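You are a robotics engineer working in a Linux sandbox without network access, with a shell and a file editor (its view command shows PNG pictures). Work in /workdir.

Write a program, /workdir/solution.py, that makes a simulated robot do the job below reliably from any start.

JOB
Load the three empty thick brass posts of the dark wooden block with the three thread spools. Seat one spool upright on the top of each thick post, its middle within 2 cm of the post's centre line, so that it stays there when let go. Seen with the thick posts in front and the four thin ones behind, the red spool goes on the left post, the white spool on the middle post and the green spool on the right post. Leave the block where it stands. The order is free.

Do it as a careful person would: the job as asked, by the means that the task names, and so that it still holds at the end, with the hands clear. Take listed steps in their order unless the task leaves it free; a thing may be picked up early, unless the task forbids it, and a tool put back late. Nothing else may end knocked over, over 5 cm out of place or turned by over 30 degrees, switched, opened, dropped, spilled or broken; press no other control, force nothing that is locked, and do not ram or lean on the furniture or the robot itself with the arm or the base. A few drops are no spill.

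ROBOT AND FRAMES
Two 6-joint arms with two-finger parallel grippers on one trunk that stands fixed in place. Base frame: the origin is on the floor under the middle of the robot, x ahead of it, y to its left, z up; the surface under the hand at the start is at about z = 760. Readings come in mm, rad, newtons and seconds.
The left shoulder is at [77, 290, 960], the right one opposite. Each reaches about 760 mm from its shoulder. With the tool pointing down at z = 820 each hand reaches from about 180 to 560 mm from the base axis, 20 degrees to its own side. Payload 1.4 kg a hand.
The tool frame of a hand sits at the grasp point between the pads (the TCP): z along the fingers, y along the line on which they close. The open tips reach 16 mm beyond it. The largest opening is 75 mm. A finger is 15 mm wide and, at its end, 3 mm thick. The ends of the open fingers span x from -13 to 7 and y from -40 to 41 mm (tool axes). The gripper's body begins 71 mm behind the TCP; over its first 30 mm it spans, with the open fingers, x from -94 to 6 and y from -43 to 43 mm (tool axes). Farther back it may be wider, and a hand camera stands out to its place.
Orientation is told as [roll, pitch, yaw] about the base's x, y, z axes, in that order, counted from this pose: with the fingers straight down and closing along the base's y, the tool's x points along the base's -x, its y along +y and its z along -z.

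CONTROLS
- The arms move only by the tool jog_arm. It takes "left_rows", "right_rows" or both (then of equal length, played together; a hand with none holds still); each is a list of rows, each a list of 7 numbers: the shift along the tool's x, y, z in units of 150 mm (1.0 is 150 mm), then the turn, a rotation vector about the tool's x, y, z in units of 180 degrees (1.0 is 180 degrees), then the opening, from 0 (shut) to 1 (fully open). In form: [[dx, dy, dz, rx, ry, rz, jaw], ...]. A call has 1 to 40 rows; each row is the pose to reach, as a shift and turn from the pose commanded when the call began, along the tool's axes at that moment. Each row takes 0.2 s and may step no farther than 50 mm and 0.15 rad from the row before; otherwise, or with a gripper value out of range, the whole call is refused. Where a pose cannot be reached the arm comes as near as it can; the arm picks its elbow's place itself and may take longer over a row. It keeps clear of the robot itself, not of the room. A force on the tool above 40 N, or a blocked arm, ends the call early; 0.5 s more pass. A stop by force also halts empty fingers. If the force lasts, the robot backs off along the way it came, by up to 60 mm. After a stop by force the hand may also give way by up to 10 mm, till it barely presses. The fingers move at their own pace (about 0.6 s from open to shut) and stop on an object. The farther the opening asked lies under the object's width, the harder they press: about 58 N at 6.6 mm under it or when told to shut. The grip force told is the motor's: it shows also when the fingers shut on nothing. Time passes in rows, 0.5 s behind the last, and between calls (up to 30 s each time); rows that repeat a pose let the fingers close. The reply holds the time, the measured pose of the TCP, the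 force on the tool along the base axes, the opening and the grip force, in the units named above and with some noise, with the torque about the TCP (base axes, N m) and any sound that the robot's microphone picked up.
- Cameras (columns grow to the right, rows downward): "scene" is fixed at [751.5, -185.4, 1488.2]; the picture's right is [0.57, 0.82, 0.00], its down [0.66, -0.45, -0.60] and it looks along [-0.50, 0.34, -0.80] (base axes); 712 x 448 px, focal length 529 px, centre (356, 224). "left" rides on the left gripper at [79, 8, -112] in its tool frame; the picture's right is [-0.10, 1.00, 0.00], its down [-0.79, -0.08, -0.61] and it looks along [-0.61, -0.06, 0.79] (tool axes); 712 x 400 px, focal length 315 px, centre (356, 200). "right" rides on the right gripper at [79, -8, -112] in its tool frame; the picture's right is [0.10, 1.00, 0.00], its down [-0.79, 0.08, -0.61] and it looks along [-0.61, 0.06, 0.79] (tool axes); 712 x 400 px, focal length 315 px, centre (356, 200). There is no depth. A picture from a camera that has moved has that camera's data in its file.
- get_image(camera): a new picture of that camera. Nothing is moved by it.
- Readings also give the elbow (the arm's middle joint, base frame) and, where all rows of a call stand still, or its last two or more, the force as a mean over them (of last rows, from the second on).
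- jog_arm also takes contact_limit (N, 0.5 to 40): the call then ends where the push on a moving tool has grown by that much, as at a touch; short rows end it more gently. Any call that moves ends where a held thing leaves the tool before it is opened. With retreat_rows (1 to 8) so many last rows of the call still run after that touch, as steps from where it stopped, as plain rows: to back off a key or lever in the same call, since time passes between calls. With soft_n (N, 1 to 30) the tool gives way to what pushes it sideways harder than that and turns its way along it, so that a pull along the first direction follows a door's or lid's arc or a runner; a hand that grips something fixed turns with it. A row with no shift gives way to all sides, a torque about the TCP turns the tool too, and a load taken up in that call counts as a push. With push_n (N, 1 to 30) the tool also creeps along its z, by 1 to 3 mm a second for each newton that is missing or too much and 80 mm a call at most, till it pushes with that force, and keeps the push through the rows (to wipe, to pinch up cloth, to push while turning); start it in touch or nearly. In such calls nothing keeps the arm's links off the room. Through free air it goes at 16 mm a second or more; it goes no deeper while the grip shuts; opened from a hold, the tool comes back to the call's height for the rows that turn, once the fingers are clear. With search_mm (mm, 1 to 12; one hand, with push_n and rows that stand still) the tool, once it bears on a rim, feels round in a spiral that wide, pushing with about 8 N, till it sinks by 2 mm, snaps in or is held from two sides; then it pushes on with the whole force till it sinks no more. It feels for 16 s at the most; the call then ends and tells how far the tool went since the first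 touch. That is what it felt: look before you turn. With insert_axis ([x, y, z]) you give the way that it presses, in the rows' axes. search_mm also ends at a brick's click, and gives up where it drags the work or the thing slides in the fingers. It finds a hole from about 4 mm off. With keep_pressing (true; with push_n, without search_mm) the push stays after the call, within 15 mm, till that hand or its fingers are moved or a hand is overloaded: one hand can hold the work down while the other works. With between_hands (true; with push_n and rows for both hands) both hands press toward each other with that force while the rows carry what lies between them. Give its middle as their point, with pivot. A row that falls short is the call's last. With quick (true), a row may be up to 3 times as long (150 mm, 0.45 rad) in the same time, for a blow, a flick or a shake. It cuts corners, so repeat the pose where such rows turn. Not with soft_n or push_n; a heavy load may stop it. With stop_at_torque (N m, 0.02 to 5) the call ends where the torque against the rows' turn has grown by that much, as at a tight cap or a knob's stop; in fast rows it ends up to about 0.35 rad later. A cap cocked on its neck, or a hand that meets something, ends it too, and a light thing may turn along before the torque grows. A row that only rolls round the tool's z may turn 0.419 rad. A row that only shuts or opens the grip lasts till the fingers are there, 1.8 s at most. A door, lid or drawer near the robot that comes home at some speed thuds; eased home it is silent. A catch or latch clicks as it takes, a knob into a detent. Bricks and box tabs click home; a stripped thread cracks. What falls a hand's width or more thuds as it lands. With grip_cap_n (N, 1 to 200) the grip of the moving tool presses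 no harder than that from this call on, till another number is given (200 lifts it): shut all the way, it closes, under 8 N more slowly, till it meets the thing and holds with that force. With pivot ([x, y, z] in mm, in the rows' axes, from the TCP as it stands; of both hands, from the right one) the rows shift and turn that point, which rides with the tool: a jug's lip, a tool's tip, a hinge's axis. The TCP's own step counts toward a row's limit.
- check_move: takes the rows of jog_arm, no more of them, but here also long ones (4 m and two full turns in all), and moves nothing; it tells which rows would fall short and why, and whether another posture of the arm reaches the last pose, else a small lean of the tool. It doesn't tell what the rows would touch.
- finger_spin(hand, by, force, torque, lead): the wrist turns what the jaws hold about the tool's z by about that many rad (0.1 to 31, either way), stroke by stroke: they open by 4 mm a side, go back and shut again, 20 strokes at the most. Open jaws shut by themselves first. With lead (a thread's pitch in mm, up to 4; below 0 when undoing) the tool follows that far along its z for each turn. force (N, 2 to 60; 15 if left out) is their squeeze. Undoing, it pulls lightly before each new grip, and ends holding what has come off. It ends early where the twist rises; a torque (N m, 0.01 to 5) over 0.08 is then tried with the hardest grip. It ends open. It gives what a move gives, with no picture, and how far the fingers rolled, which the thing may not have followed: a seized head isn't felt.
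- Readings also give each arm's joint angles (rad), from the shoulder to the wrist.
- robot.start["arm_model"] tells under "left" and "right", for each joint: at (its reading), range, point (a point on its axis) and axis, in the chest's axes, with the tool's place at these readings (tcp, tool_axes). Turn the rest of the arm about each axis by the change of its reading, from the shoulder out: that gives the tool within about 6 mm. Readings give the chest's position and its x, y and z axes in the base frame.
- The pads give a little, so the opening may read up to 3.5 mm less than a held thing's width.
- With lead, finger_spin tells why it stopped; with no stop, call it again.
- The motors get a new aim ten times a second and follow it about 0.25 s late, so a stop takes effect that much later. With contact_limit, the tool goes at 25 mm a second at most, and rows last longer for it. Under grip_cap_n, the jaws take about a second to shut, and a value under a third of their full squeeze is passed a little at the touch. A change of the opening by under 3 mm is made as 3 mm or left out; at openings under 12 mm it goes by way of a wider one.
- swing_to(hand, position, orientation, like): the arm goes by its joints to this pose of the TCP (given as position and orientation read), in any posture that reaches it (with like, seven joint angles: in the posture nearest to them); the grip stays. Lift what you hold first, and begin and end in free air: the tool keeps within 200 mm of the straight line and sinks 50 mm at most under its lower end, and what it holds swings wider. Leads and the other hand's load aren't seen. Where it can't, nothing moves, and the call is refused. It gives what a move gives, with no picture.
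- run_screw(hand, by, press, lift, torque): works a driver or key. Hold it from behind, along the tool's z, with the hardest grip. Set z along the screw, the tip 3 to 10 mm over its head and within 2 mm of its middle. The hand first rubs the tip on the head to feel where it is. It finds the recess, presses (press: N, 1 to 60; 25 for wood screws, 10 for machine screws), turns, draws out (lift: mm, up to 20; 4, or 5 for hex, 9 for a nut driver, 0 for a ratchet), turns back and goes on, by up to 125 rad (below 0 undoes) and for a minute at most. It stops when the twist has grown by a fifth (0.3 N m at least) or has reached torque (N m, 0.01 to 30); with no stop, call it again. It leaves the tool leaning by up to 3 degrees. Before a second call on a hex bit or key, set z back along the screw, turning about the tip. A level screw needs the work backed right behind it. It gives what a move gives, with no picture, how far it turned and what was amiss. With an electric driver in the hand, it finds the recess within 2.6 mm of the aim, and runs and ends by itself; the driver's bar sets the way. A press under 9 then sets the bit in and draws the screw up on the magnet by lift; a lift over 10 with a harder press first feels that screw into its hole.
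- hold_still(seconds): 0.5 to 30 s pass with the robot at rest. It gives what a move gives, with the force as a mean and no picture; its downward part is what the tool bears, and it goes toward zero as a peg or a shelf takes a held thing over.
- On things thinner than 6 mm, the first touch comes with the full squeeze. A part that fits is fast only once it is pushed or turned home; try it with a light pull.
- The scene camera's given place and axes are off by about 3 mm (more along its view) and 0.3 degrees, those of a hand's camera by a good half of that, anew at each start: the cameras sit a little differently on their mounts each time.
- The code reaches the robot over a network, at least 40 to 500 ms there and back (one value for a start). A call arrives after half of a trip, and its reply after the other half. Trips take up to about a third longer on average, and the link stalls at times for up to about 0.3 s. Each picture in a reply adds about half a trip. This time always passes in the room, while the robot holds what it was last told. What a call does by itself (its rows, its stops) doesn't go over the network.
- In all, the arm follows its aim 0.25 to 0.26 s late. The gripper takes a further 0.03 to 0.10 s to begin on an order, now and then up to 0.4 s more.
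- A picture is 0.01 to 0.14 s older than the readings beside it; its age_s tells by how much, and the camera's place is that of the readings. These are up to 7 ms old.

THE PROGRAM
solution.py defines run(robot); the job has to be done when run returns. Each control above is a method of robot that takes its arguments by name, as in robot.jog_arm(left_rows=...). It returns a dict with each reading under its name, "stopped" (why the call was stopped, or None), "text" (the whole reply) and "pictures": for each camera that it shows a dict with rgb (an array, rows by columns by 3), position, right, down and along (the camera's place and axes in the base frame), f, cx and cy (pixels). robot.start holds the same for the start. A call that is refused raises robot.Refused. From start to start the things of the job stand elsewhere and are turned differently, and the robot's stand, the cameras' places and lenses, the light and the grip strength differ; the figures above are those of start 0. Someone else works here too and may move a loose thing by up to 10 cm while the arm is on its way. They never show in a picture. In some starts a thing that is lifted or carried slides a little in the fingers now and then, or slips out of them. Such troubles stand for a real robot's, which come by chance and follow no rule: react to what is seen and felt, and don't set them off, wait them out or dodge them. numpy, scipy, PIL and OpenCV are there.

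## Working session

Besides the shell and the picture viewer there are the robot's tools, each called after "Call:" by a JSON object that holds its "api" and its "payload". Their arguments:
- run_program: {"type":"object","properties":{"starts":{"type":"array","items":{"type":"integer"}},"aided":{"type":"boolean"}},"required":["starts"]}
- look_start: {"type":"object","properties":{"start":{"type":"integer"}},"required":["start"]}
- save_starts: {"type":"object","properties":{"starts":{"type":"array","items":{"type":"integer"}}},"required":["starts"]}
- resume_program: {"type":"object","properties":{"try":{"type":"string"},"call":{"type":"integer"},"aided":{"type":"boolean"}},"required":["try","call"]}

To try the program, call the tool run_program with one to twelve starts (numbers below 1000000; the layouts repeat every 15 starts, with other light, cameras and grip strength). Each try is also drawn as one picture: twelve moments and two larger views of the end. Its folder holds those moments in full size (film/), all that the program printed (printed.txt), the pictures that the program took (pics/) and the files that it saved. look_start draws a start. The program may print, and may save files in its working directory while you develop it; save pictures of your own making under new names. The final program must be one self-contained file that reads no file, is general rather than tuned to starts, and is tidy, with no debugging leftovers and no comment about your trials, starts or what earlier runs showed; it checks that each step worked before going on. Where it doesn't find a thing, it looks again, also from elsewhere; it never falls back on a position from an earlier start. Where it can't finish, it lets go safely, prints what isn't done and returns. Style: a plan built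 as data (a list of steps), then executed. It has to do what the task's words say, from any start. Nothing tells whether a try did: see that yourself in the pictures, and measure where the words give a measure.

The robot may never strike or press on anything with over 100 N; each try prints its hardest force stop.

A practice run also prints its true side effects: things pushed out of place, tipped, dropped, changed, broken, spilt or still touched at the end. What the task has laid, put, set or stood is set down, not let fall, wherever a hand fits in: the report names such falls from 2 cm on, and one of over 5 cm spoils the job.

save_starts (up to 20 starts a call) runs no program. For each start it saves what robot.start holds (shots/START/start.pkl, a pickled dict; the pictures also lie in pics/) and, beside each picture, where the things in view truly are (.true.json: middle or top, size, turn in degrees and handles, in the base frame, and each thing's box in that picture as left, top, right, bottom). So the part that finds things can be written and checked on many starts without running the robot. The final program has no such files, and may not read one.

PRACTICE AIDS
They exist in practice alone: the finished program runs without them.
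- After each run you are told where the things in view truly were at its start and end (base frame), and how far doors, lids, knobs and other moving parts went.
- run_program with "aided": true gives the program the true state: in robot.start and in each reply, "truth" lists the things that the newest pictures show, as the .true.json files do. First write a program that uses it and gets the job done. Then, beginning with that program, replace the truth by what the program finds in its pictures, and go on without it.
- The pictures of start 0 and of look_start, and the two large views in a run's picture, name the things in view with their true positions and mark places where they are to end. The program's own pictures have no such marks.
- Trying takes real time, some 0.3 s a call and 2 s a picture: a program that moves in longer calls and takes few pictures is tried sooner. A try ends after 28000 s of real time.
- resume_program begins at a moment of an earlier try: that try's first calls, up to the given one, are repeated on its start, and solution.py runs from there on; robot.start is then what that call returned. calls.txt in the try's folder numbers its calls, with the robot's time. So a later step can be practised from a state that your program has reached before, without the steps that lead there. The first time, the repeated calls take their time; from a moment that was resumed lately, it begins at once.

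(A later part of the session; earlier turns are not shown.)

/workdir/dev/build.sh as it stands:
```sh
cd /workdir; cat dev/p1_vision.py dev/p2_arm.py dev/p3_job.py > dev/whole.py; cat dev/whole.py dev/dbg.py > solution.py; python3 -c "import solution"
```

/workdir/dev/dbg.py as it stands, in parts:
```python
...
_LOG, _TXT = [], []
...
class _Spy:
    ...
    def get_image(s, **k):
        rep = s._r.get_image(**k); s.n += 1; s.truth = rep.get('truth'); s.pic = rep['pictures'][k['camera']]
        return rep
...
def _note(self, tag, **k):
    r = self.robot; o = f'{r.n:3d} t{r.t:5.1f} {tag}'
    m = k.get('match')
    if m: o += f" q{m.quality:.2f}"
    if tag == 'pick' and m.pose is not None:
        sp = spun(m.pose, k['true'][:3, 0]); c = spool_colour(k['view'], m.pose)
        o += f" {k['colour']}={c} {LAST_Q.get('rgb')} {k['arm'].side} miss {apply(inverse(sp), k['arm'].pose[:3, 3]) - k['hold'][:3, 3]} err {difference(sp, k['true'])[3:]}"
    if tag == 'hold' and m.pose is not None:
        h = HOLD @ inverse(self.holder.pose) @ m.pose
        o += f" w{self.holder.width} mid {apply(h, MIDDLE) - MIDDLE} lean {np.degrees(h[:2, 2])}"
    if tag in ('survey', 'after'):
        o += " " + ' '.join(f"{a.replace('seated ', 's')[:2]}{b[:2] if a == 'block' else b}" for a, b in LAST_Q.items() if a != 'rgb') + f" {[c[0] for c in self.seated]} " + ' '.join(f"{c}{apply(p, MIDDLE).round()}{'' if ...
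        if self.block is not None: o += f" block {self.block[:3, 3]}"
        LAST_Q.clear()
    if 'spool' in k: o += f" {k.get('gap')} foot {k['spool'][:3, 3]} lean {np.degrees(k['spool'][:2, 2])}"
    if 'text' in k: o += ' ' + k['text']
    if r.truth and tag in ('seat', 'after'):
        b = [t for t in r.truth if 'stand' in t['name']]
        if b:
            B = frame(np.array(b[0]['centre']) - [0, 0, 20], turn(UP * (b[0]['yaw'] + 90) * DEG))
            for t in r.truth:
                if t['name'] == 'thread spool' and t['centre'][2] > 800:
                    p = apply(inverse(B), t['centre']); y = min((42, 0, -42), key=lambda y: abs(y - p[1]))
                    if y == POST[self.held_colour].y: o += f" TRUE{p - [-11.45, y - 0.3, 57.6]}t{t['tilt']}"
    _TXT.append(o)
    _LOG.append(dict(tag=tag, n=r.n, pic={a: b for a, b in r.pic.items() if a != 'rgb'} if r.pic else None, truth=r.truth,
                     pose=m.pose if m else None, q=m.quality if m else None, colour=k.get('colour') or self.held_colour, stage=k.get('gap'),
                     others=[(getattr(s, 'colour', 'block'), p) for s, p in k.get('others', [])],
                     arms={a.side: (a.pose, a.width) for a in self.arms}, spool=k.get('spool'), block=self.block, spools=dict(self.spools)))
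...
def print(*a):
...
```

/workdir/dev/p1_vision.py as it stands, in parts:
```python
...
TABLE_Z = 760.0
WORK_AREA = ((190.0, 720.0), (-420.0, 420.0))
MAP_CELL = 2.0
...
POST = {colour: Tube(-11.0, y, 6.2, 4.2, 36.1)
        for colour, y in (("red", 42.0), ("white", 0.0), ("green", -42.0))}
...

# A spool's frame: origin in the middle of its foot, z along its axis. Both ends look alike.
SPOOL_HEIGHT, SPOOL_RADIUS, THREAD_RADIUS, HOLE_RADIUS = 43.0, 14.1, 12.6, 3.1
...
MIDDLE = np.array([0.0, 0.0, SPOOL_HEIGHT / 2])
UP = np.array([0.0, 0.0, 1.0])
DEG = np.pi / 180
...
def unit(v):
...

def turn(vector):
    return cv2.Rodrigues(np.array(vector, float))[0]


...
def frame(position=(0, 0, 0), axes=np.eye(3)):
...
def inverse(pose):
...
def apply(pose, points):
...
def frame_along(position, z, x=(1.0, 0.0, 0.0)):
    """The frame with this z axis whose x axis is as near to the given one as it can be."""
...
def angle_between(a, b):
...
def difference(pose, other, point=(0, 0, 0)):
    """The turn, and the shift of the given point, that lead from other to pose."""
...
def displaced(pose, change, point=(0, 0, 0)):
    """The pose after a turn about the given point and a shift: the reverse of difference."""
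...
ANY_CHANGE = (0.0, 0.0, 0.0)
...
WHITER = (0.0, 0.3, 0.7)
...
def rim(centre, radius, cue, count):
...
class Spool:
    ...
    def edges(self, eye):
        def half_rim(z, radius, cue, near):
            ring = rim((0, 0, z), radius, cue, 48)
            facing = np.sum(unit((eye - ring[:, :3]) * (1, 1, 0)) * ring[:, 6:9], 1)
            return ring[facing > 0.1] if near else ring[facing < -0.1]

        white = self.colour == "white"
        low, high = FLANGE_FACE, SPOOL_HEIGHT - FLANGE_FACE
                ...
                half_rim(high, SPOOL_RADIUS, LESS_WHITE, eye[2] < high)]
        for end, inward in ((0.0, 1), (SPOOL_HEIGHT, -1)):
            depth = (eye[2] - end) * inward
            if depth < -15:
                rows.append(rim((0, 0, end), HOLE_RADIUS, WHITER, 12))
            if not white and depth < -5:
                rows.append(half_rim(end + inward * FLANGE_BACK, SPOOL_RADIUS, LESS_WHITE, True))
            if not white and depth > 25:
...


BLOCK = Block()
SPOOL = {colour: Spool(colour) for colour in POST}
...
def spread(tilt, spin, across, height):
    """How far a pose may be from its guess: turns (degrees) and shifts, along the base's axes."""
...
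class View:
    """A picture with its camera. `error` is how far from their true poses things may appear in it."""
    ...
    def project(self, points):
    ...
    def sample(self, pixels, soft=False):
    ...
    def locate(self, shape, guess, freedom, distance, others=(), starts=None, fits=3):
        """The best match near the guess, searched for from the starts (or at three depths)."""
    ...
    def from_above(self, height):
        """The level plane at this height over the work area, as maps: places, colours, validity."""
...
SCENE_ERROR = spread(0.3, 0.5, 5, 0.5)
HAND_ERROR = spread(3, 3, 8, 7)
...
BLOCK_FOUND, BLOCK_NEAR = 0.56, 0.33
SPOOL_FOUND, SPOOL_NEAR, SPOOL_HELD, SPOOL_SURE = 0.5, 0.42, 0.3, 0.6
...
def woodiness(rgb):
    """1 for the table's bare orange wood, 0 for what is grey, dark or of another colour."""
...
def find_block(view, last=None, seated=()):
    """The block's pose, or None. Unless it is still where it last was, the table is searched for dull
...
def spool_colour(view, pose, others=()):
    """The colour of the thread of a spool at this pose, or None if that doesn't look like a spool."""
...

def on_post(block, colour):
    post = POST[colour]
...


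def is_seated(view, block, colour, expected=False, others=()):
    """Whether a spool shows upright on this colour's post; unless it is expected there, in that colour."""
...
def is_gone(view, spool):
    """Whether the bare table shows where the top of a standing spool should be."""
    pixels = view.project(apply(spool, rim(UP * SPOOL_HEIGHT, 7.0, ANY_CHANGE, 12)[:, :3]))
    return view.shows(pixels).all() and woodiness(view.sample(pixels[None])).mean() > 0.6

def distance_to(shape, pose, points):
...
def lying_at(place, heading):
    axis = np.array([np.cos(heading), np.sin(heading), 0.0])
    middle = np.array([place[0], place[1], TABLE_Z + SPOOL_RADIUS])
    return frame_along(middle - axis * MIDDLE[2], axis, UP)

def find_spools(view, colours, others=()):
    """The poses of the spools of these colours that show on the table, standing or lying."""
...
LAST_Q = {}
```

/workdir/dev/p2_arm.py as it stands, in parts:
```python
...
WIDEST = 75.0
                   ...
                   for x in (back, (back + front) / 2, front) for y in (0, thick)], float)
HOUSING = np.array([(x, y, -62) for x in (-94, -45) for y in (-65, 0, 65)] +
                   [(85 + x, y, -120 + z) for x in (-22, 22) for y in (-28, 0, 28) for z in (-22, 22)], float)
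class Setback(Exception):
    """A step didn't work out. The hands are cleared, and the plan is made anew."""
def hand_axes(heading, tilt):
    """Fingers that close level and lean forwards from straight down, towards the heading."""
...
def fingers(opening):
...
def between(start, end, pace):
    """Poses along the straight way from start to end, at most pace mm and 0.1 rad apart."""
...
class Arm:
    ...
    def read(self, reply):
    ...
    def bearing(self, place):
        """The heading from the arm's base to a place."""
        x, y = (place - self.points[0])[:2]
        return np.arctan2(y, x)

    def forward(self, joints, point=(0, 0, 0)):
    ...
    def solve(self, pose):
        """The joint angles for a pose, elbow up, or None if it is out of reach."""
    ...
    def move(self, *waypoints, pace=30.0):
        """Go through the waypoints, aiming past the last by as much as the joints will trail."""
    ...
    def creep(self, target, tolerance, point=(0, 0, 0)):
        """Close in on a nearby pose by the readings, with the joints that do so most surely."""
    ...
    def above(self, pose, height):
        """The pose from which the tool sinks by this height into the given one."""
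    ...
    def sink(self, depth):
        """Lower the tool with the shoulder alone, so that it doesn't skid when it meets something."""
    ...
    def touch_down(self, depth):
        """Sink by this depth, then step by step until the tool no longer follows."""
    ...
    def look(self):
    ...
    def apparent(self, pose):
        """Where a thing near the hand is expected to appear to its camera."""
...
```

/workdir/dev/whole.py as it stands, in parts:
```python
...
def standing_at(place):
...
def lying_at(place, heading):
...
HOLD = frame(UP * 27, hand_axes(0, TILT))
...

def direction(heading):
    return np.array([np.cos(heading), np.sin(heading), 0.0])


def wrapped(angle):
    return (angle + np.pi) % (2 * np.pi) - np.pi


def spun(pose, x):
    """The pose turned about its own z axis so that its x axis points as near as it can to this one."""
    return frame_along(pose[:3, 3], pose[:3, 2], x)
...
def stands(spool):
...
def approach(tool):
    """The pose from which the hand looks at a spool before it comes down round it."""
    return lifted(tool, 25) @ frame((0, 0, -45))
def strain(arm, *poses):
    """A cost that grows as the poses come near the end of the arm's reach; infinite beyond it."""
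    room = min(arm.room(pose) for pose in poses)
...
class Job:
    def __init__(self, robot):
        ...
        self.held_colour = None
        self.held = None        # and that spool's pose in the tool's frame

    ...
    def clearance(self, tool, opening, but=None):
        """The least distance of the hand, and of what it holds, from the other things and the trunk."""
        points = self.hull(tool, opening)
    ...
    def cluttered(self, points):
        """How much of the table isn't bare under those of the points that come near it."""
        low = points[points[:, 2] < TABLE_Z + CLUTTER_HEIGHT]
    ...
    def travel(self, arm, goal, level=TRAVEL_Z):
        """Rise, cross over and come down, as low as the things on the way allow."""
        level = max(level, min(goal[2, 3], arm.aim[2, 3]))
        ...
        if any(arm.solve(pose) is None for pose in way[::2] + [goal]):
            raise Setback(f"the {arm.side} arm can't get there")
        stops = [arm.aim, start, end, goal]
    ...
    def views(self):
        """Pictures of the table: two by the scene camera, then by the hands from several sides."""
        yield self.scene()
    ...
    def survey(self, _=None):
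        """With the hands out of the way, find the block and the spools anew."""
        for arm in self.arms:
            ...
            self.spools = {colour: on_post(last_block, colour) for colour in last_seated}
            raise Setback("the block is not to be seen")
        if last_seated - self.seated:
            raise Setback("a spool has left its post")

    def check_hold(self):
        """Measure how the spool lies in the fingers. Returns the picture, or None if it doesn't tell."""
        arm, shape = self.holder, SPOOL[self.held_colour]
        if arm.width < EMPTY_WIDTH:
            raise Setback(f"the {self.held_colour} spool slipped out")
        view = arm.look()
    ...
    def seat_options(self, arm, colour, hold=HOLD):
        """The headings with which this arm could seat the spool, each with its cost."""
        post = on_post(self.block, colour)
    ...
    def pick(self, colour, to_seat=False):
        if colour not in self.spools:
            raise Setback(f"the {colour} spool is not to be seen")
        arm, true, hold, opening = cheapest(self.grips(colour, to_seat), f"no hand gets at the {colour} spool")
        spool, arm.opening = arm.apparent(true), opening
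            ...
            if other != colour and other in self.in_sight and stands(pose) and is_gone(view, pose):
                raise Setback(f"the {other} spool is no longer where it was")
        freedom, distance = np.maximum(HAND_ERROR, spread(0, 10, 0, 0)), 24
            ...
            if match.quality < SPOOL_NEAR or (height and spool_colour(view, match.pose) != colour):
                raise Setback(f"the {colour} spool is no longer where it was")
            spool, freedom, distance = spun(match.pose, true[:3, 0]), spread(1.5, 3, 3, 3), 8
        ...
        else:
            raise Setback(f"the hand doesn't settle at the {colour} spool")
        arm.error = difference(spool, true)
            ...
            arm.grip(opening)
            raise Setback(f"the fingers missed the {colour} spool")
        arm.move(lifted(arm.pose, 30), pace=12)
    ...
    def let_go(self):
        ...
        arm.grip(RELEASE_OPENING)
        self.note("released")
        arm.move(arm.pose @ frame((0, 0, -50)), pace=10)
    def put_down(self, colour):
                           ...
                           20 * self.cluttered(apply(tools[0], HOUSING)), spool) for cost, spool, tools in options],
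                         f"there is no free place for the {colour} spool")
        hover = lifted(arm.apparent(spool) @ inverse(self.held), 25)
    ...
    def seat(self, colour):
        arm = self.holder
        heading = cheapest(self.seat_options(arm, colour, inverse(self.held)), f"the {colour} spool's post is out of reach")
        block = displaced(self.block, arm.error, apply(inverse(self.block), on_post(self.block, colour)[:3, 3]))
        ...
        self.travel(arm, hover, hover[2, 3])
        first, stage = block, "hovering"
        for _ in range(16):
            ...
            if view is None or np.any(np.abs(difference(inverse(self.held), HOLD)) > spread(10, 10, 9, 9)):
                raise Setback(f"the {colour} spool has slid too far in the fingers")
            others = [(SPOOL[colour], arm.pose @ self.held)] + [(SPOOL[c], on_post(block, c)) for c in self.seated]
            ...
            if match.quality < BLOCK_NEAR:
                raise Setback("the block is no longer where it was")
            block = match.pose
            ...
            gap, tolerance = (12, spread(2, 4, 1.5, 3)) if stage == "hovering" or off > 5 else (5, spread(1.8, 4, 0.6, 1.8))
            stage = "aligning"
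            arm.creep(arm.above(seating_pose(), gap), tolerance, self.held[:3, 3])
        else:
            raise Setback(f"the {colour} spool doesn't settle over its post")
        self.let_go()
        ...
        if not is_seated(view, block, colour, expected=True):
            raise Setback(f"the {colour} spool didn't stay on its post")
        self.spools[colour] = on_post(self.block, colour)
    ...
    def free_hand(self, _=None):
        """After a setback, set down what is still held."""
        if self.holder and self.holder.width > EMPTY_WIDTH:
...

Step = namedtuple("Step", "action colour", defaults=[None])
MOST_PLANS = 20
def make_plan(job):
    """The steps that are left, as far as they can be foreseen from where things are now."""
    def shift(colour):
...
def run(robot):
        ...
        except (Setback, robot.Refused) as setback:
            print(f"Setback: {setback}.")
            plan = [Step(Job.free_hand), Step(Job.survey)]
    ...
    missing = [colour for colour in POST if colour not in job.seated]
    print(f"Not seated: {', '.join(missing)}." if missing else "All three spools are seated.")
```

```bash
cd /workdir; cp dev/p1_vision.py dev/p1_v1.bak; cp dev/p3_job.py dev/p3_v1.bak; python3 - <<'E'
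import re
p=open('dev/p1_vision.py').read()
p=p.replace("# A spool's frame: origin in the middle of its foot, z along its axis. Both ends look alike.",
            "# A spool's frame: origin in the middle of its foot, z along its axis. Only its top has a hole.")
p=p.replace("""        for end, inward in ((0.0, 1), (SPOOL_HEIGHT, -1)):
            depth = (eye[2] - end) * inward
            if depth < -15:
                rows.append(rim((0, 0, end), HOLE_RADIUS, WHITER, 12))
""","""        if eye[2] > SPOOL_HEIGHT + 15:
            rows.append(rim(UP * SPOOL_HEIGHT, HOLE_RADIUS, WHITER, 12))
        for end, inward in ((0.0, 1), (SPOOL_HEIGHT, -1)):
            depth = (eye[2] - end) * inward
""")
p=p.replace('''def on_post(block, colour):''','''def end_for_end(spool):
    return spool @ frame(UP * SPOOL_HEIGHT, turn((0, np.pi, 0)))


def top_direction(view, spool):
    """Which way the spool's top points, told by whether the end that faces the camera has a hole."""
    if apply(inverse(spool), view.eye)[2] < MIDDLE[2]:
        spool = end_for_end(spool)

    def brightness(*radii):
        points = np.vstack([rim(UP * SPOOL_HEIGHT, radius, ANY_CHANGE, 12)[:, :3] for radius in radii])
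        return view.sample(view.project(apply(spool, points))[None])[0].mean(1)

    LAST_Q['hole'] = round(float(np.sort(brightness(1, 2, 3))[:10].mean() / np.median(brightness(6.5))), 2)
    has_hole = np.sort(brightness(1, 2, 3))[:10].mean() < 0.94 * np.median(brightness(6.5))
    return spool[:3, 2] if has_hole else -spool[:3, 2]


def on_post(block, colour):''')
open('dev/p1_vision.py','w').write(p)
E
cat > dev/p3_job.py <<'E'


# ---------------------------------------------------------------- grips

TILT = 35 * DEG             # gives the reach, and lets the hand's camera see the post under the spool
BACKWARDS = -30 * DEG       # taken with this tilt, a fallen spool can be tipped by a quarter turn
FLATTEST = 43 * DEG         # any flatter, and the hand's camera comes near the table
GRIP_HEIGHT = 5.5           # over the spool's middle
TRAVEL_Z = TABLE_Z + 150
TRUNK_FRONT, TRUNK_TOP = 185.0, 880.0
CLUTTER_HEIGHT = 35.0
RELEASE_OPENING, EMPTY_WIDTH = 48.0, 9.0
HOVER_GAP, HOVER_BACK = 30.0, 20.0
SPOOL_HULL = np.vstack([rim(UP * z, SPOOL_RADIUS, ANY_CHANGE, 12)[:, :3] for z in (0, 21, SPOOL_HEIGHT)])

# `attitude` is how the spool can be set down again from this grip, by a hand with heading zero.
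Grip = namedtuple("Grip", "arm spool tool opening attitude")


def direction(heading):
    return np.array([np.cos(heading), np.sin(heading), 0.0])


def heading_of(vector):
    return np.arctan2(vector[1], vector[0])


def spun(pose, x):
    """The pose turned about its own z axis so that its x axis points as near as it can to this one."""
    return frame_along(pose[:3, 3], pose[:3, 2], x)


def lifted(pose, height):
    return frame(UP * height) @ pose


def upright(spool):
    return spool[2, 2] > 0.7


def lies(spool):
    return abs(spool[2, 2]) < 0.7


def resting(place, axes):
    """The pose of a spool with these axes that touches the table with its middle over the place."""
    x, y, _ = place - axes @ MIDDLE
    return frame((x, y, TABLE_Z - (SPOOL_HULL @ axes[2]).min()), axes)


def tool_at(spool, heading, tilt):
    return frame(apply(spool, MIDDLE) + UP * GRIP_HEIGHT, hand_axes(heading, tilt))


def approach(tool):
    """The pose from which the hand looks at a spool before it comes down round it."""
    return lifted(tool, 25) @ frame((0, 0, -45))


def strain(arm, *poses):
    """A cost that grows as the poses come near the end of the arm's reach; infinite beyond it."""
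    room = min(arm.room(pose) for pose in poses)
    return 6 * max(0.6 - room, 0) if room > 0 else np.inf


def cheapest(options, complaint):
    cost, choice = min(options, key=lambda option: option[0], default=(np.inf, None))
    if cost == np.inf:
        raise Setback(complaint)
    return choice


def ways_to_move(spool, bearing):
    """Costs, headings, tilts and tips of the grips that set a spool elsewhere, if they can nearer to upright."""
    if not lies(spool):
        for heading in bearing + np.arange(-100, 101, 10) * DEG:
            cost = 2 * abs(heading - bearing)
            yield cost + 15, heading, TILT, 0
            yield (cost + 25, heading, 0, 0) if upright(spool) else (cost, heading, BACKWARDS, np.pi / 2)
        return
    along = heading_of(spool[:3, 2])
    yield 0, along, BACKWARDS, np.pi / 2
    for quarters, cost in enumerate((15, 25, 15, 25)):
        for tilt in (0, TILT):
            yield cost, along + quarters * np.pi / 2, tilt, 0


SEATING_HOLD = tool_at(frame(), 0, TILT)


# ---------------------------------------------------------------- the job

class Job:
    def __init__(self, robot):
        self.robot = robot
        self.arms = [Arm(robot, "left"), Arm(robot, "right")]
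        self.block = None       # the block's pose
        self.spools = {}        # the poses of the spools that are not in a hand
        self.tops = dict.fromkeys(POST, UP)     # which way their tops point, unless they have tumbled
        self.seated = set()
        self.in_sight = set()   # the spools that the scene camera has found
        self.clutter = None     # a map of where the table isn't bare
        self.holder = None      # the arm that holds a spool,
        self.held_colour = None
        self.held = None        # that spool's pose in the tool's frame,
        self.attitude = None    # and how it can be set down

    # ---- what is in the way

    def things(self, but=None):
        found = [(SPOOL[colour], pose) for colour, pose in self.spools.items() if colour != but]
        return found + ([(BLOCK, self.block)] if self.block is not None else [])

    def hull(self, tool, opening):
        load = [apply(self.held, SPOOL_HULL)] if self.holder else []
        return apply(tool, np.vstack(fingers(opening) + [HOUSING] + load))

    def clearance(self, tool, opening, but=None):
        """The least distance of the hand, and of what it holds, from the other things and the trunk."""
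        points = self.hull(tool, opening)
        trunk = np.hypot(np.maximum(points[:, 0] - TRUNK_FRONT, 0), np.maximum(points[:, 2] - TRUNK_TOP, 0))
        return min([trunk.min()] + [distance_to(shape, pose, points) for shape, pose in self.things(but)])

    def cluttered(self, points):
        """How much of the table isn't bare under those of the points that come near it."""
        low = points[points[:, 2] < TABLE_Z + CLUTTER_HEIGHT]
        cells = np.clip((low[:, :2] - np.array(WORK_AREA)[:, 0]) / MAP_CELL, 0, np.array(self.clutter.shape) - 1)
        return self.clutter[tuple(cells.astype(int).T)].max(initial=0)

    def travel(self, arm, goal, level=TRAVEL_Z):
        """Rise, cross over and come down, as low as the things on the way allow."""
        level = max(level, min(goal[2, 3], arm.aim[2, 3]))
        for rise in (0, 20, 40, 70):
            start, end = (lifted(pose, max(level + rise - pose[2, 3], 0)) for pose in (arm.aim, goal))
            way = between(start, end, 15)
            if all(self.clearance(frame(-arm.error[3:]) @ pose, arm.width) > 14 for pose in way[1:]):
                break
        if any(arm.solve(pose) is None for pose in way[::2] + [goal]):
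            raise Setback(f"the {arm.side} arm can't get there")
        stops = [arm.aim, start, end, goal]
        arm.move(*([b for a, b in zip(stops, stops[1:]) if not np.allclose(a, b)] or [goal]))

    def park(self, arm):
        rest = frame((260, 290 * arm.sign, 980), hand_axes(-25 * DEG * arm.sign, 20 * DEG))
        if np.linalg.norm(arm.pose[:3, 3] - rest[:3, 3]) > 25:
            self.travel(arm, rest)

    # ---- looking

    def scene(self):
        view = View(self.robot.get_image(camera="scene")["pictures"]["scene"], SCENE_ERROR)
        _, rgb, valid = view.from_above(5.0)
        self.clutter = cv2.blur((1 - woodiness(rgb) * valid).astype(np.float32), (13, 13))
        return view

    def views(self):
        """Pictures of the table: two by the scene camera, then by the hands from several sides."""
        yield self.scene()
        yield self.scene()
        for x, y, heading, tilt in ((310, 70, -10, 0), (420, 60, -10, 25), (470, 190, -75, 15), (330, 260, 0, 10)):
            for arm in self.arms:
                arm.opening = WIDEST
                self.travel(arm, frame((x, y * arm.sign, 930), hand_axes(heading * DEG * arm.sign, tilt * DEG)))
                view = arm.look()
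                self.park(arm)
                yield view

    def survey(self, _=None):
        """With the hands out of the way, find the block and the spools anew."""
        for arm in self.arms:
            self.park(arm)
        last_block, last_seated = self.block, self.seated
        self.block, self.spools, self.seated, self.in_sight = None, {}, set(), set()
        for view in self.views():
            if self.block is None:
                self.block = find_block(view, last_block, last_seated)
            if self.block is not None:
                for colour in POST.keys() - self.spools.keys():
                    others = [(SPOOL[c], on_post(self.block, c)) for c in last_seated - {colour}]
                    if is_seated(view, self.block, colour, colour in last_seated, others):
                        self.spools[colour] = on_post(self.block, colour)
                        self.seated.add(colour)
                self.spools.update(find_spools(view, POST.keys() - self.spools.keys(), self.things()))
            if view.error is SCENE_ERROR:
                self.in_sight = set(self.spools)
            self.note("survey", view=view)
            if len(self.spools) == len(POST):
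                break
        if self.block is None:
            self.block, self.seated = last_block, last_seated
            self.spools = {colour: on_post(last_block, colour) for colour in last_seated}
            raise Setback("the block is not to be seen")
        for colour in self.tops.keys() & self.spools.keys():
            alignment = self.tops[colour] @ self.spools[colour][:3, 2]
            if abs(alignment) < 0.7 or colour in last_seated - self.seated:
                del self.tops[colour]
            elif alignment < 0:
                self.spools[colour] = end_for_end(self.spools[colour])
        if last_seated - self.seated:
            raise Setback("a spool has left its post")

    def recognise(self, view, colour, guess):
        """The pose in which a spool appears to a hand that has just come near it."""
        match = view.locate(SPOOL[colour], guess, np.maximum(HAND_ERROR, spread(0, 10, 0, 0)), 24)
        self.note("near", match=match, view=view, colour=colour)
        if match.quality > SPOOL_NEAR:
            seen = spool_colour(view, match.pose)
            if seen == colour or (seen is None and match.quality > SPOOL_SURE):
                return spun(match.pose, guess[:3, 0])
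        raise Setback(f"the {colour} spool is no longer where it was")

    def inspect(self, colour):
        """Look at an end of a spool that has tumbled, to learn where its top is."""
        spool, options = self.spools[colour], []
        for arm in self.arms:
            for aside in np.arange(-100, 101, 10) * DEG:
                heading = arm.bearing(spool[:3, 3]) + aside
                tool = lifted(approach(tool_at(spool, heading, TILT if lies(spool) else 0)), 20)
                facing = abs(unit(apply(tool, HAND_CAMERA) - apply(spool, MIDDLE)) @ spool[:3, 2])
                if facing > 0.4 and self.clearance(tool, WIDEST) > 20:
                    options.append((strain(arm, tool) + abs(aside) / 2 - 10 * facing, (arm, tool)))
        arm, tool = cheapest(options, f"no hand gets a look at the {colour} spool's ends")
        arm.opening = WIDEST
        self.travel(arm, frame(arm.error[3:]) @ tool)
        view = arm.look()
        self.tops[colour] = top_direction(view, self.recognise(view, colour, arm.apparent(spool)))
        self.note("inspect", text=f"{LAST_Q['hole']} {self.tops[colour]}")

    def check_hold(self):
        """Measure how the spool lies in the fingers. Returns the picture, or None if it doesn't tell."""
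        arm, shape = self.holder, SPOOL[self.held_colour]
        if arm.width < EMPTY_WIDTH:
            raise Setback(f"the {self.held_colour} spool slipped out")
        view = arm.look()
        blind, view.blind = view.blind, np.zeros_like(view.blind)
        guess = arm.pose @ self.held
        match = view.locate(shape, guess, spread(4, 4, 3, 4), 8)
        change = difference(match.pose, guess, MIDDLE)
        if match.quality < SPOOL_SURE or np.any(np.abs(change) > spread(3, 3, 3, 3)):
            starts = [displaced(guess, np.r_[arm.pose[:3, 1] * angle, 0, 0, 0], MIDDLE)
                      for angle in np.arange(-40, 41, 10) * DEG]
            other = view.locate(shape, guess, spread(20, 20, 5, 8), 18, starts=starts, fits=4)
            match = other if other.quality > match.quality + 0.04 else match
        self.note("hold", match=match, view=view)
        if match.quality < SPOOL_HELD:
            return None
        change = difference(spun(match.pose, guess[:3, 0]), guess, MIDDLE)
        slid = np.any(np.abs(change) > spread(2, 2, 2, 1.5))
        self.held = inverse(arm.pose) @ displaced(guess, change * (1.0 if slid else 0.5), MIDDLE)
        view.blind = blind
        return view

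    # ---- choosing how to grip and where to let go

    def seat_options(self, arm, colour, hold=SEATING_HOLD):
        """The headings with which this arm could seat the spool, each with its cost."""
        post = on_post(self.block, colour)
        neighbours = [self.spools[other] for other in self.seated - {colour}]
        for aside in np.arange(-100, 101, 5) * DEG:
            heading = arm.bearing(post[:3, 3]) + aside
            spool = spun(post, direction(heading))
            if any(x < 0 and abs(y) < 35 for x, y, _ in (apply(inverse(spool), n[:3, 3]) for n in neighbours)):
                continue
            tool = spool @ hold
            jaws = apply(tool, np.vstack(fingers(2 * SPOOL_RADIUS) + fingers(RELEASE_OPENING)))
            clear = min([self.clearance(tool, opening, colour) + 5 for opening in (2 * SPOOL_RADIUS, RELEASE_OPENING)] +
                        [distance_to(SPOOL[colour], neighbour, jaws) for neighbour in neighbours])
            if clear > 4:
                yield max(11 - clear, 0) + 2 * abs(aside) + strain(arm, tool, lifted(tool, HOVER_GAP + 10)), heading

    def ways_to_seat(self, arm, colour):
        """Costs, headings, tilts and tips of the grips after which the same hand can seat the spool."""
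        spool = self.spools[colour]
        later, wanted = min(self.seat_options(arm, colour), default=(np.inf, 0))
        if upright(spool) and later < np.inf:
            for heading in arm.bearing(spool[:3, 3]) + np.arange(-100, 101, 10) * DEG:
                yield later + 2 * abs(heading - wanted), heading, TILT, 0

    def grips(self, colour, to_seat):
        """The grips with which a hand gets at the spool, each with its cost."""
        for arm in self.arms:
            pose = self.spools[colour]
            ways = self.ways_to_seat(arm, colour) if to_seat else ways_to_move(pose, arm.bearing(pose[:3, 3]))
            for cost, heading, tilt, tip in ways:
                spool, tool = spun(pose, direction(heading) - UP), tool_at(pose, heading, tilt)
                cost += strain(arm, tool, approach(tool))
                if cost == np.inf:
                    continue
                level = frame(apply(spool, MIDDLE), turn(UP * heading))
                others = [apply(inverse(level), p[:3, 3]) for c, p in self.spools.items() if c != colour]
                cost += 8 * any(tilt > 0 and -120 < x < 0 and abs(y) < 30 for x, y, _ in others)
                cost += 15 * self.cluttered(apply(tool, HOUSING))
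                span = np.ptp(apply(spool, SPOOL_HULL) @ tool[:3, 1])
                for extra, play in ((0, 36), (3, 22), (8, 12)):
                    opening = min(span + play, WIDEST)
                    clear = min(self.clearance(p, opening, colour) for p in (tool, approach(tool)))
                    if clear > 2:
                        attitude = turn((0, -tip, 0)) @ level[:3, :3].T @ spool[:3, :3]
                        yield cost + extra + max(18 - clear, 0), Grip(arm, spool, tool, opening, attitude)

    def free_places(self):
        """The best places on the table for setting a spool down, each with its cost."""
        places = []
        for x in np.arange(290, 451, 32):
            for y in np.arange(-160, 161, 32):
                place = np.array([x, y, TABLE_Z])
                around = np.vstack([place + rim(0, 25, ANY_CHANGE, 8)[:, :3], place])
                space = min([60] + [distance_to(shape, pose, place[None] + 20 * UP) for shape, pose in self.things()])
                if space > 35:
                    places.append((60 * self.cluttered(around) + (60 - space) + np.hypot(x - 370, y) / 20, place))
        return sorted(places, key=lambda option: option[0])[:20]

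    def rest_options(self):
        """The ways to set the held spool down, each with its cost: as it is let go, and as it then settles."""
        arm, hold = self.holder, inverse(self.held)
        pointing = self.attitude @ hold[:3, 2]
        lean = max(np.arctan2(pointing[0], -pointing[2]) - FLATTEST, 0)
        for cost, place in self.free_places():
            for aside in np.array([0, -35, 35, -70, 70, -100, 100]) * DEG:
                heading = arm.bearing(place) + aside
                spool, settled = (resting(place, turn(UP * heading) @ turn((0, angle, 0)) @ self.attitude)
                                  for angle in (lean, 0))
                tools = [spool @ hold]
                if not upright(settled):
                    tools.append(tool_at(settled, heading_of(settled[:3, 2]) if lies(settled) else heading, BACKWARDS))
                yield (cost + abs(aside) + strain(arm, *tools) + 20 * self.cluttered(apply(tools[0], HOUSING)) +
                       2 * max(25 - self.clearance(tools[0], RELEASE_OPENING), 0)), (spool, settled)

    # ---- the steps

    def pick_to_seat(self, colour):
        self.pick(colour, True)

    def pick(self, colour, to_seat=False):
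        if colour not in self.spools:
            raise Setback(f"the {colour} spool is not to be seen")
        grip = cheapest(self.grips(colour, to_seat), f"no hand gets at the {colour} spool")
        arm, hold = grip.arm, inverse(grip.spool) @ grip.tool
        arm.opening = grip.opening
        self.travel(arm, approach(arm.apparent(grip.tool)))
        view = self.scene()
        for other, pose in self.spools.items():
            if other != colour and other in self.in_sight and not lies(pose) and is_gone(view, pose):
                raise Setback(f"the {other} spool is no longer where it was")
        spool = self.recognise(arm.look(), colour, arm.apparent(grip.spool))
        arm.creep(lifted(spool @ hold, 24), spread(2, 3, 2, 4))
        for _ in range(5):
            match = arm.look().locate(SPOOL[colour], spool, spread(1.5, 3, 3, 3), 8)
            self.note("pick", match=match, colour=colour, hold=hold, arm=arm, true=grip.spool)
            if match.quality < SPOOL_NEAR:
                raise Setback(f"the {colour} spool is no longer where it was")
            spool = spun(match.pose, grip.spool[:3, 0])
            if np.all(np.abs((inverse(arm.pose) @ spool @ hold)[:3, 3]) < (2.5, 1.8, 2.5)):
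                break
            arm.creep(spool @ hold, spread(1.5, 3, 0.9, 1.5))
        else:
            raise Setback(f"the hand doesn't settle at the {colour} spool")
        arm.error = difference(spool, grip.spool)
        self.holder, self.held_colour, self.held, self.attitude = arm, colour, inverse(arm.pose) @ spool, grip.attitude
        del self.spools[colour]
        self.tops.pop(colour, None)
        self.seated.discard(colour)
        arm.grip(0.0)
        if not EMPTY_WIDTH < arm.width < grip.opening - 6:
            self.holder = None
            arm.grip(grip.opening)
            raise Setback(f"the fingers missed the {colour} spool")
        arm.move(lifted(arm.pose, 30), pace=12)
        self.check_hold()

    def let_go(self):
        arm, self.holder = self.holder, None
        arm.grip(max(RELEASE_OPENING, arm.width + 22))
        self.note("released")
        arm.move(arm.pose @ frame((0, 0, -50)), pace=10)

    def put_down(self, colour):
        arm = self.holder
        block = find_block(self.scene(), self.block, self.seated)
        if block is not None:
            self.block = block
            self.spools.update({seated: on_post(block, seated) for seated in self.seated})
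        spool, settled = cheapest(self.rest_options(), f"there is no free place for the {colour} spool")
        hover = lifted(arm.apparent(spool) @ inverse(self.held), 25)
        self.travel(arm, hover, hover[2, 3])
        self.check_hold()
        arm.creep(lifted(arm.apparent(spool) @ inverse(self.held), 12), spread(2, 5, 4, 2.5))
        arm.touch_down(7.0)
        self.note("put", text=f"{apply(spool, MIDDLE)} {spool[:3, 2]} {settled[:3, 2]}")
        if arm.width > EMPTY_WIDTH:
            self.tops[colour] = settled[:3, 2]
        self.let_go()

    def seat(self, colour):
        arm = self.holder
        heading = cheapest(self.seat_options(arm, colour, inverse(self.held)), f"the {colour} spool's post is out of reach")
        block = displaced(self.block, arm.error, apply(inverse(self.block), on_post(self.block, colour)[:3, 3]))

        def seating_pose():
            return spun(on_post(block, colour), direction(heading)) @ inverse(self.held)

        hover = frame(UP * HOVER_GAP - direction(heading) * HOVER_BACK) @ seating_pose()
        self.travel(arm, hover, hover[2, 3])
        first, stage = block, "hovering"
        for _ in range(16):
            view = self.check_hold()
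            if view is None or np.any(np.abs(difference(inverse(self.held), SEATING_HOLD)) > spread(10, 10, 9, 9)):
                raise Setback(f"the {colour} spool has slid too far in the fingers")
            others = [(SPOOL[colour], arm.pose @ self.held)] + [(SPOOL[c], on_post(block, c)) for c in self.seated]
            if stage == "hovering":
                match = view.locate(BLOCK, first, HAND_ERROR, 24, others, fits=5)
                first = match.pose
            else:
                match = view.locate(BLOCK, first, spread(0.5, 0.5, 2, 1.5), 6, others)
            if match.quality < BLOCK_NEAR:
                raise Setback("the block is no longer where it was")
            block = match.pose
            spool = inverse(on_post(block, colour)) @ arm.pose @ self.held
            self.note("seat", match=match, spool=spool, gap=stage, view=view, others=others)
            height, plumb = spool[2, 3], angle_between(spool[:3, 2], UP) < 3.5 * DEG
            off = np.hypot(*difference(arm.above(seating_pose(), height), arm.pose, self.held[:3, 3])[3:5])
            if stage == "down" and off < 2.0 and height < 2.5 and plumb:
                break
            if stage != "hovering" and off < 1.2 and height < 8 and plumb:
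                stage = "down"
                arm.sink(max(height, 0) + 1.0)
                continue
            if stage == "down":
                arm.sink(-4.0)
            gap, tolerance = (12, spread(2, 4, 1.5, 3)) if stage == "hovering" or off > 5 else (5, spread(1.8, 4, 0.6, 1.8))
            stage = "aligning"
            arm.creep(arm.above(seating_pose(), gap), tolerance, self.held[:3, 3])
        else:
            raise Setback(f"the {colour} spool doesn't settle over its post")
        self.let_go()
        view = arm.look()
        self.note("after", view=view)
        if not is_seated(view, block, colour, expected=True):
            raise Setback(f"the {colour} spool didn't stay on its post")
        self.spools[colour], self.tops[colour] = on_post(self.block, colour), UP
        self.seated.add(colour)

    def free_hand(self, _=None):
        """After a setback, set down what is still held."""
        if self.holder and self.holder.width > EMPTY_WIDTH:
            self.put_down(self.held_colour)
        self.holder = None

    def note(self, *a, **k):
        pass


# ---------------------------------------------------------------- the plan

Step = namedtuple("Step", "action colour", defaults=[None])
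RECOVERY = [Step(Job.free_hand), Step(Job.survey)]
MOST_PLANS = 30


def make_plan(job):
    """The steps that are left, as far as they can be foreseen from where things are now."""
    def shift(colour):
        return [Step(Job.pick, colour), Step(Job.put_down, colour), Step(Job.survey)]

    # The fingers don't fit between two seated spools, so the middle one goes first.
    loose = [colour for colour in ("white", "red", "green") if colour in job.spools.keys() - job.seated]
    plan = []
    for colour in loose:
        if colour not in job.tops:
            return plan + [Step(Job.inspect, colour), Step(Job.survey)]
        if any(job.grips(colour, to_seat=True)):
            plan += [Step(Job.pick_to_seat, colour), Step(Job.seat, colour), Step(Job.survey)]
        elif any(job.grips(colour, to_seat=False)):
            hemmed_in = job.seated == {"red", "green"} and upright(job.spools[colour])
            return plan + shift("green" if hemmed_in else colour)
    return plan


def execute(job, plan):
    """Carry out the steps in turn. Returns whether all of them worked."""
    try:
        for step in plan:
            step.action(job, step.colour)
    except (Setback, job.robot.Refused) as setback:
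        print(f"Setback: {setback}.")
        return False
    return True


def run(robot):
    job = Job(robot)
    plan = [Step(Job.survey)]
    for _ in range(MOST_PLANS):
        plan = make_plan(job) if execute(job, plan) else RECOVERY
        if not plan:
            break
    else:
        execute(job, RECOVERY)
    missing = [colour for colour in POST if colour not in job.seated]
    print(f"Not seated: {', '.join(missing)}." if missing else "All three spools are seated.")
E
python3 - <<'E'
p=open('/workdir/dev/p2_arm.py').read()
p=p.replace("""HOUSING = np.array(""","""HAND_CAMERA = np.array([79.0, 0.0, -112.0])
HOUSING = np.array(""")
p=p.replace("""        x, y = (place - self.points[0])[:2]
        return np.arctan2(y, x)
""","""        return heading_of(place - self.points[0])
""")
open('/workdir/dev/p2_arm.py','w').write(p)
p=open('/workdir/dev/p3_job.py').read()
blk='''def direction(heading):
    return np.array([np.cos(heading), np.sin(heading), 0.0])


def heading_of(vector):
    return np.arctan2(vector[1], vector[0])


'''
p=p.replace(blk,'')
open('/workdir/dev/p3_job.py','w').write(p)
p=open('/workdir/dev/p1_vision.py').read()
p=p.replace("def turn(vector):",blk+"def turn(vector):")
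p=p.replace("    axis = np.array([np.cos(heading), np.sin(heading), 0.0])\n    middle = np.array([place[0], place[1], TABLE_Z + SPOOL_RADIUS])\n    return frame_along(middle - axis * MIDDLE[2], axis, UP)",
"    middle = np.array([place[0], place[1], TABLE_Z + SPOOL_RADIUS])\n    return frame_along(middle - direction(heading) * MIDDLE[2], direction(heading), UP)")
p=p.replace('''    """Whether the bare table shows where the top of a standing spool should be."""
    pixels = view.project(apply(spool, rim(UP * SPOOL_HEIGHT, 7.0, ANY_CHANGE, 12)[:, :3]))''','''    """Whether the bare table shows where the upper end of a standing spool should be."""
    pixels = view.project(rim(apply(spool, MIDDLE) + MIDDLE, 7.0, ANY_CHANGE, 12)[:, :3])''')
open('/workdir/dev/p1_vision.py','w').write(p)
p=open('/workdir/dev/dbg.py').read()
p=p.replace("""sp = spun(m.pose, k['true'][:3, 0]); c = spool_colour(k['view'], m.pose)""","""sp = spun(m.pose, k['true'][:3, 0])""")
p=p.replace("""={c} {LAST_Q.get('rgb')} {k['arm'].side}""",""" {k['arm'].side}""")
p=p.replace("""    if tag == 'hold' and""","""    if tag == 'near' and m.pose is not None:
        c = spool_colour(k['view'], m.pose); o += f" {k['colour']}={c} {LAST_Q.get('rgb')}"
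    if tag == 'hold' and""")
p=p.replace("h = HOLD @","h = SEATING_HOLD @").replace("'' if stands(p) else 'L'","'L%d' % np.degrees(heading_of(p[:3, 2])) if lies(p) else ''")
p=p.replace("""    _TXT.append(o)
""","""    if r.truth and tag in ('inspect', 'survey'):
        o += ''.join(f" T{t['centre']}t{t['tilt']}" for t in r.truth if t['name'] == 'thread spool' and t['tilt'] > 10)
    _TXT.append(o)
""")
open('/workdir/dev/dbg.py','w').write(p)
E
sh dev/build.sh; python3 -c "
import json;print([t for t in json.load(open('/workdir/shots/0/pics/000_scene.true.json'))['things'] if 'spool' in t['name']][0])"
```

```text
{'name': 'thread spool', 'centre': [436.0, 167.0, 781.0], 'size': [28.0, 28.0, 43.0], 'yaw': 50.0, 'tilt': 0, 'foot_top_z': [760.0, 803.0], 'box': [418, 248, 438, 277]}
```

```bash
cd /workdir; python3 - <<'E'
p=open('/workdir/dev/p3_job.py').read()
p=p.replace("return plan + [Step(Job.inspect, colour), Step(Job.survey)]","return plan or [Step(Job.inspect, colour), Step(Job.survey)]")
p=p.replace('return plan + shift("green" if hemmed_in else colour)','return plan or shift("green" if hemmed_in else colour)')
open('/workdir/dev/p3_job.py','w').write(p)
E
sh dev/build.sh
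cat > dev/t_plan.py <<'E'
import sys,pickle,time;sys.path.insert(0,'dev')
from whole import *
np.set_printoptions(precision=1,suppress=True,linewidth=190)
class R: pass
rng=np.random.default_rng(int(sys.argv[1]))
for it in range(int(sys.argv[2])):
    s=rng.integers(15); st=pickle.load(open(f'shots/{s}/start.pkl','rb'))
    r=R(); r.start=st; r.get_image=lambda camera: st
    j=Job(r); v=j.scene()
    import json;T=json.load(open(f'shots/{s}/pics/000_scene.true.json'))['things']
    tb=[x for x in T if 'stand' in x['name']][0];ts=sorted([x['centre'] for x in T if 'spool' in x['name']],key=lambda c:-c[1])
    j.block=frame(np.array(tb['centre'])-[0,0,20],turn(UP*(tb['yaw']+90)*DEG))
    j.spools={c:standing_at(t) for c,t in zip(POST,ts)}
    while 1:
        p=apply(j.block,[rng.uniform(-150,-35),rng.uniform(-120,120),0]); h=rng.uniform(-np.pi,np.pi)
        sp=lying_at(p,h) if rng.random()<.8 else end_for_end(standing_at(p))
        if min(distance_to(sh,po,apply(sp,SPOOL_HULL)) for sh,po in j.things('white'))>0: break
    j.spools['white']=sp
    o=f"{s} {p[:2].round()} rel{apply(inverse(j.block),p)[:2].round()} {'L%d'%np.degrees(h) if lies(sp) else 'INV'}:"; t=time.time()
    try:
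        for k in range(6):
            if any(j.grips('white',True)): o+=' OK'; break
            g=cheapest(j.grips('white',False),'nogrip')
            j.holder=g.arm; j.held=inverse(g.tool)@g.spool; j.attitude=g.attitude; del j.spools['white']
            a,b=cheapest(j.rest_options(),'norest'); tl=a@inverse(j.held)
            j.holder=None; j.spools['white']=b
            o+=f" {g.arm.side[0]} tilt{np.degrees(angle_between(g.tool[:3,2],-UP)):.0f} o{g.opening:.0f}->{apply(b,MIDDLE)[:2].round()}{'L%d'%np.degrees(heading_of(b[:3,2])) if lies(b) else 'U' if upright(b) else 'INV'} cam{apply(tl,HAND_CAMERA)[2]-760:.0f};"
    except Setback as e: o+=f' FAIL {e}'
    print(o,f'{time.time()-t:.0f}s')
E
python3 dev/t_plan.py 0 24
```

```text
Still running in the background as job /tmp/bash_jobs.1000/c1d07a29f11f (pid 3346).
```

```bash
cat /tmp/bash_jobs.1000/c1d07a29f11f/stdout /tmp/bash_jobs.1000/c1d07a29f11f/stderr; top -bn1 | head -12
```

```text
top - 20:18:46 up  2:12,  0 users,  load average: 1.21, 0.94, 0.64
Tasks: 83 total, 2 running, 81 sleep, 0 d-sleep, 0 stopped, 0 zombie
%Cpu(s): 48.9 us,  0.0 sy,  0.0 ni, 44.4 id,  2.2 wa,  0.0 hi,  0.0 si,  4.4 st 
MiB Mem :   3984.7 total,   3623.6 free,    365.8 used,    214.9 buff/cache     
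MiB Swap:      0.0 total,      0.0 free,      0.0 used.   3618.9 avail Mem 

  PID USER      PR  NI    VIRT    RES    SHR S  %CPU  %MEM     TIME+ COMMAND
 3356 agent     20   0  565388 107300  48084 R  97.8   2.6   9:47.31 python3.13
  436 root      20   0   40780  24032   5552 S   4.9   0.6   0:55.80 python3.13
 3484 agent     20   0    8484   5584   3328 R   4.9   0.1   0:00.02 top
    1 root      10 -10   62612  11796   9252 S   0.0   0.3   0:20.80 process_a+
    2 root      20   0       0      0      0 S   0.0   0.0   0:00.01 kthreadd
```

```bash
cd /workdir; kill -- -$(cat /tmp/bash_jobs.1000/c1d07a29f11f/pid); timeout 200 python3 -u dev/t_plan.py 0 24
```

```text
12 [ 383. -198.] rel[-119. -110.] INV: r tilt30 o63->[322. -64.]L77 cam49; l tilt35 o63->[290.   0.]L57 cam66; l tilt30 o63->[418.  64.]U cam54; OK 27s
9 [457. -62.] rel[-45.  26.] L82: r tilt0 o75->[322.  32.]L141 cam132; l tilt0 o63->[322.  32.]L64 cam131; l tilt30 o63->[322.   0.]U cam54; OK 23s
8 [ 446. -157.] rel[ -56. -119.] L128: r tilt0 o63->[322. 128.]L-51 cam131; l tilt0 o63->[290.  64.]L-80 cam131; r tilt35 o63->[290.  32.]L-54 cam66; r tilt30 o63->[290.  32.]U cam54; OK 31s
14 [ 486. -116.] rel[-66. -78.] L130: r tilt30 o63->[354. -32.]U cam54; OK 8s
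1 [ 401. -151.] rel[-101. -113.] L-135: r tilt35 o63->[322. -32.]L-64 cam66; l tilt35 o63->[290.  32.]L-119 cam66; l tilt35 o63->[290.  32.]L-119 cam66; l tilt35 o63->[290.  32.]L-119 cam66; l tilt35 o63->[290.  32.]L-119 cam66; l tilt35 o63->[290.  32.]L-119 cam66; 43s
4 [376. -10.] rel[-76.  28.] INV: l tilt35 o63->[322. 160.]INV cam73; l tilt30 o63->[322. 160.]L-63 cam49; l tilt0 o63->[354. -64.]L48 cam131; r tilt0 o63->[354. -64.]L108 cam131; r tilt30 o63->[290. -32.]U cam54; OK 37s
12 [431. -52.] rel[-71.  36.] L67: l tilt30 o49->[418.  64.]U cam54; OK 8s
```

```bash
cd /workdir; cat > /tmp/r.py <<'E'
import sys,pickle,time,cProfile,pstats;sys.path.insert(0,'dev')
from whole import *
class R: pass
r=R(); r.start=pickle.load(open('shots/0/start.pkl','rb')); a=Arm(r,'left'); print(a.limits.round(2), a.points[0])
pr=cProfile.Profile(); pr.enable()
for rad in range(250,620,50):
    o=f'{rad}: '
    for aside in range(-180,181,20):
        p=a.points[0]*(1,1,0)+direction(-.6)*rad; t=tool_at(lying_at(p,0),-.6+aside*DEG,BACKWARDS)
        o+=f'{min(a.room(t),a.room(approach(t))):5.1f}'
    print(o)
pr.disable(); pstats.Stats(pr).sort_stats('tottime').print_stats(8)
E
python3 /tmp/r.py | cut -c1-150
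```

```text
[[-2.58  3.02]
 [-1.54  2.06]
 [ 0.03  3.05]
 [-1.54  1.54]
 [ 0.03  3.11]
 [-2.06  2.06]] [ 60.16  299.988 919.2  ]
250:  -1.0 -1.0 -0.1  0.4  0.6  0.5  0.3  0.2  0.1  0.1  0.1  0.2  0.3  0.5  0.6  0.4 -0.1 -1.0 -1.0
300:  -1.0 -1.0 -1.0  0.3  0.7  0.4  0.2  0.1 -0.1 -1.0 -0.1  0.1  0.2  0.4  0.7  0.3 -1.0 -1.0 -1.0
350:  -1.0 -1.0 -1.0  0.2  0.6  0.3  0.1 -1.0 -1.0 -1.0 -1.0 -1.0  0.1  0.3  0.6  0.2 -1.0 -1.0 -1.0
400:  -1.0 -1.0 -1.0  0.2  0.5  0.2 -1.0 -1.0 -1.0 -1.0 -1.0 -1.0 -1.0  0.2  0.5  0.2 -1.0 -1.0 -1.0
450:  -1.0 -1.0 -1.0  0.1  0.4 -0.0 -1.0 -1.0 -1.0 -1.0 -1.0 -1.0 -1.0 -0.0  0.4  0.1 -1.0 -1.0 -1.0
500:  -1.0 -1.0 -1.0  0.1  0.2 -1.0 -1.0 -1.0 -1.0 -1.0 -1.0 -1.0 -1.0 -1.0  0.2  0.1 -1.0 -1.0 -1.0
550:  -1.0 -1.0 -1.0  0.1 -1.0 -1.0 -1.0 -1.0 -1.0 -1.0 -1.0 -1.0 -1.0 -1.0 -1.0  0.1 -1.0 -1.0 -1.0
600:  -1.0 -1.0 -1.0 -1.0 -1.0 -1.0 -1.0 -1.0 -1.0 -1.0 -1.0 -1.0 -1.0 -1.0 -1.0 -1.0 -1.0 -1.0 -1.0
         1927329 function calls in 9.553 seconds

   Ordered by: internal time
   List reduced from 113 to 8 due to restriction <8>

   ncalls  tottime  percall  cumtime  percall filename:lineno(function)
    32284    2.001    0.000    2.001    0.000 {Rodrigues}
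     5330    1.142    0.000    5.297    0.001 /workdir/dev/whole.py:584(forward)
     5330    0.775    0.000    2.513    0.000 /workdir/dev/whole.py:53(turn_vector)
      304    0.424    0.001    9.435    0.031 /workdir/dev/whole.py:595(solve)
    48122    0.414    0.000    0.482    0.000 /workdir/dev/whole.py:67(apply)
```

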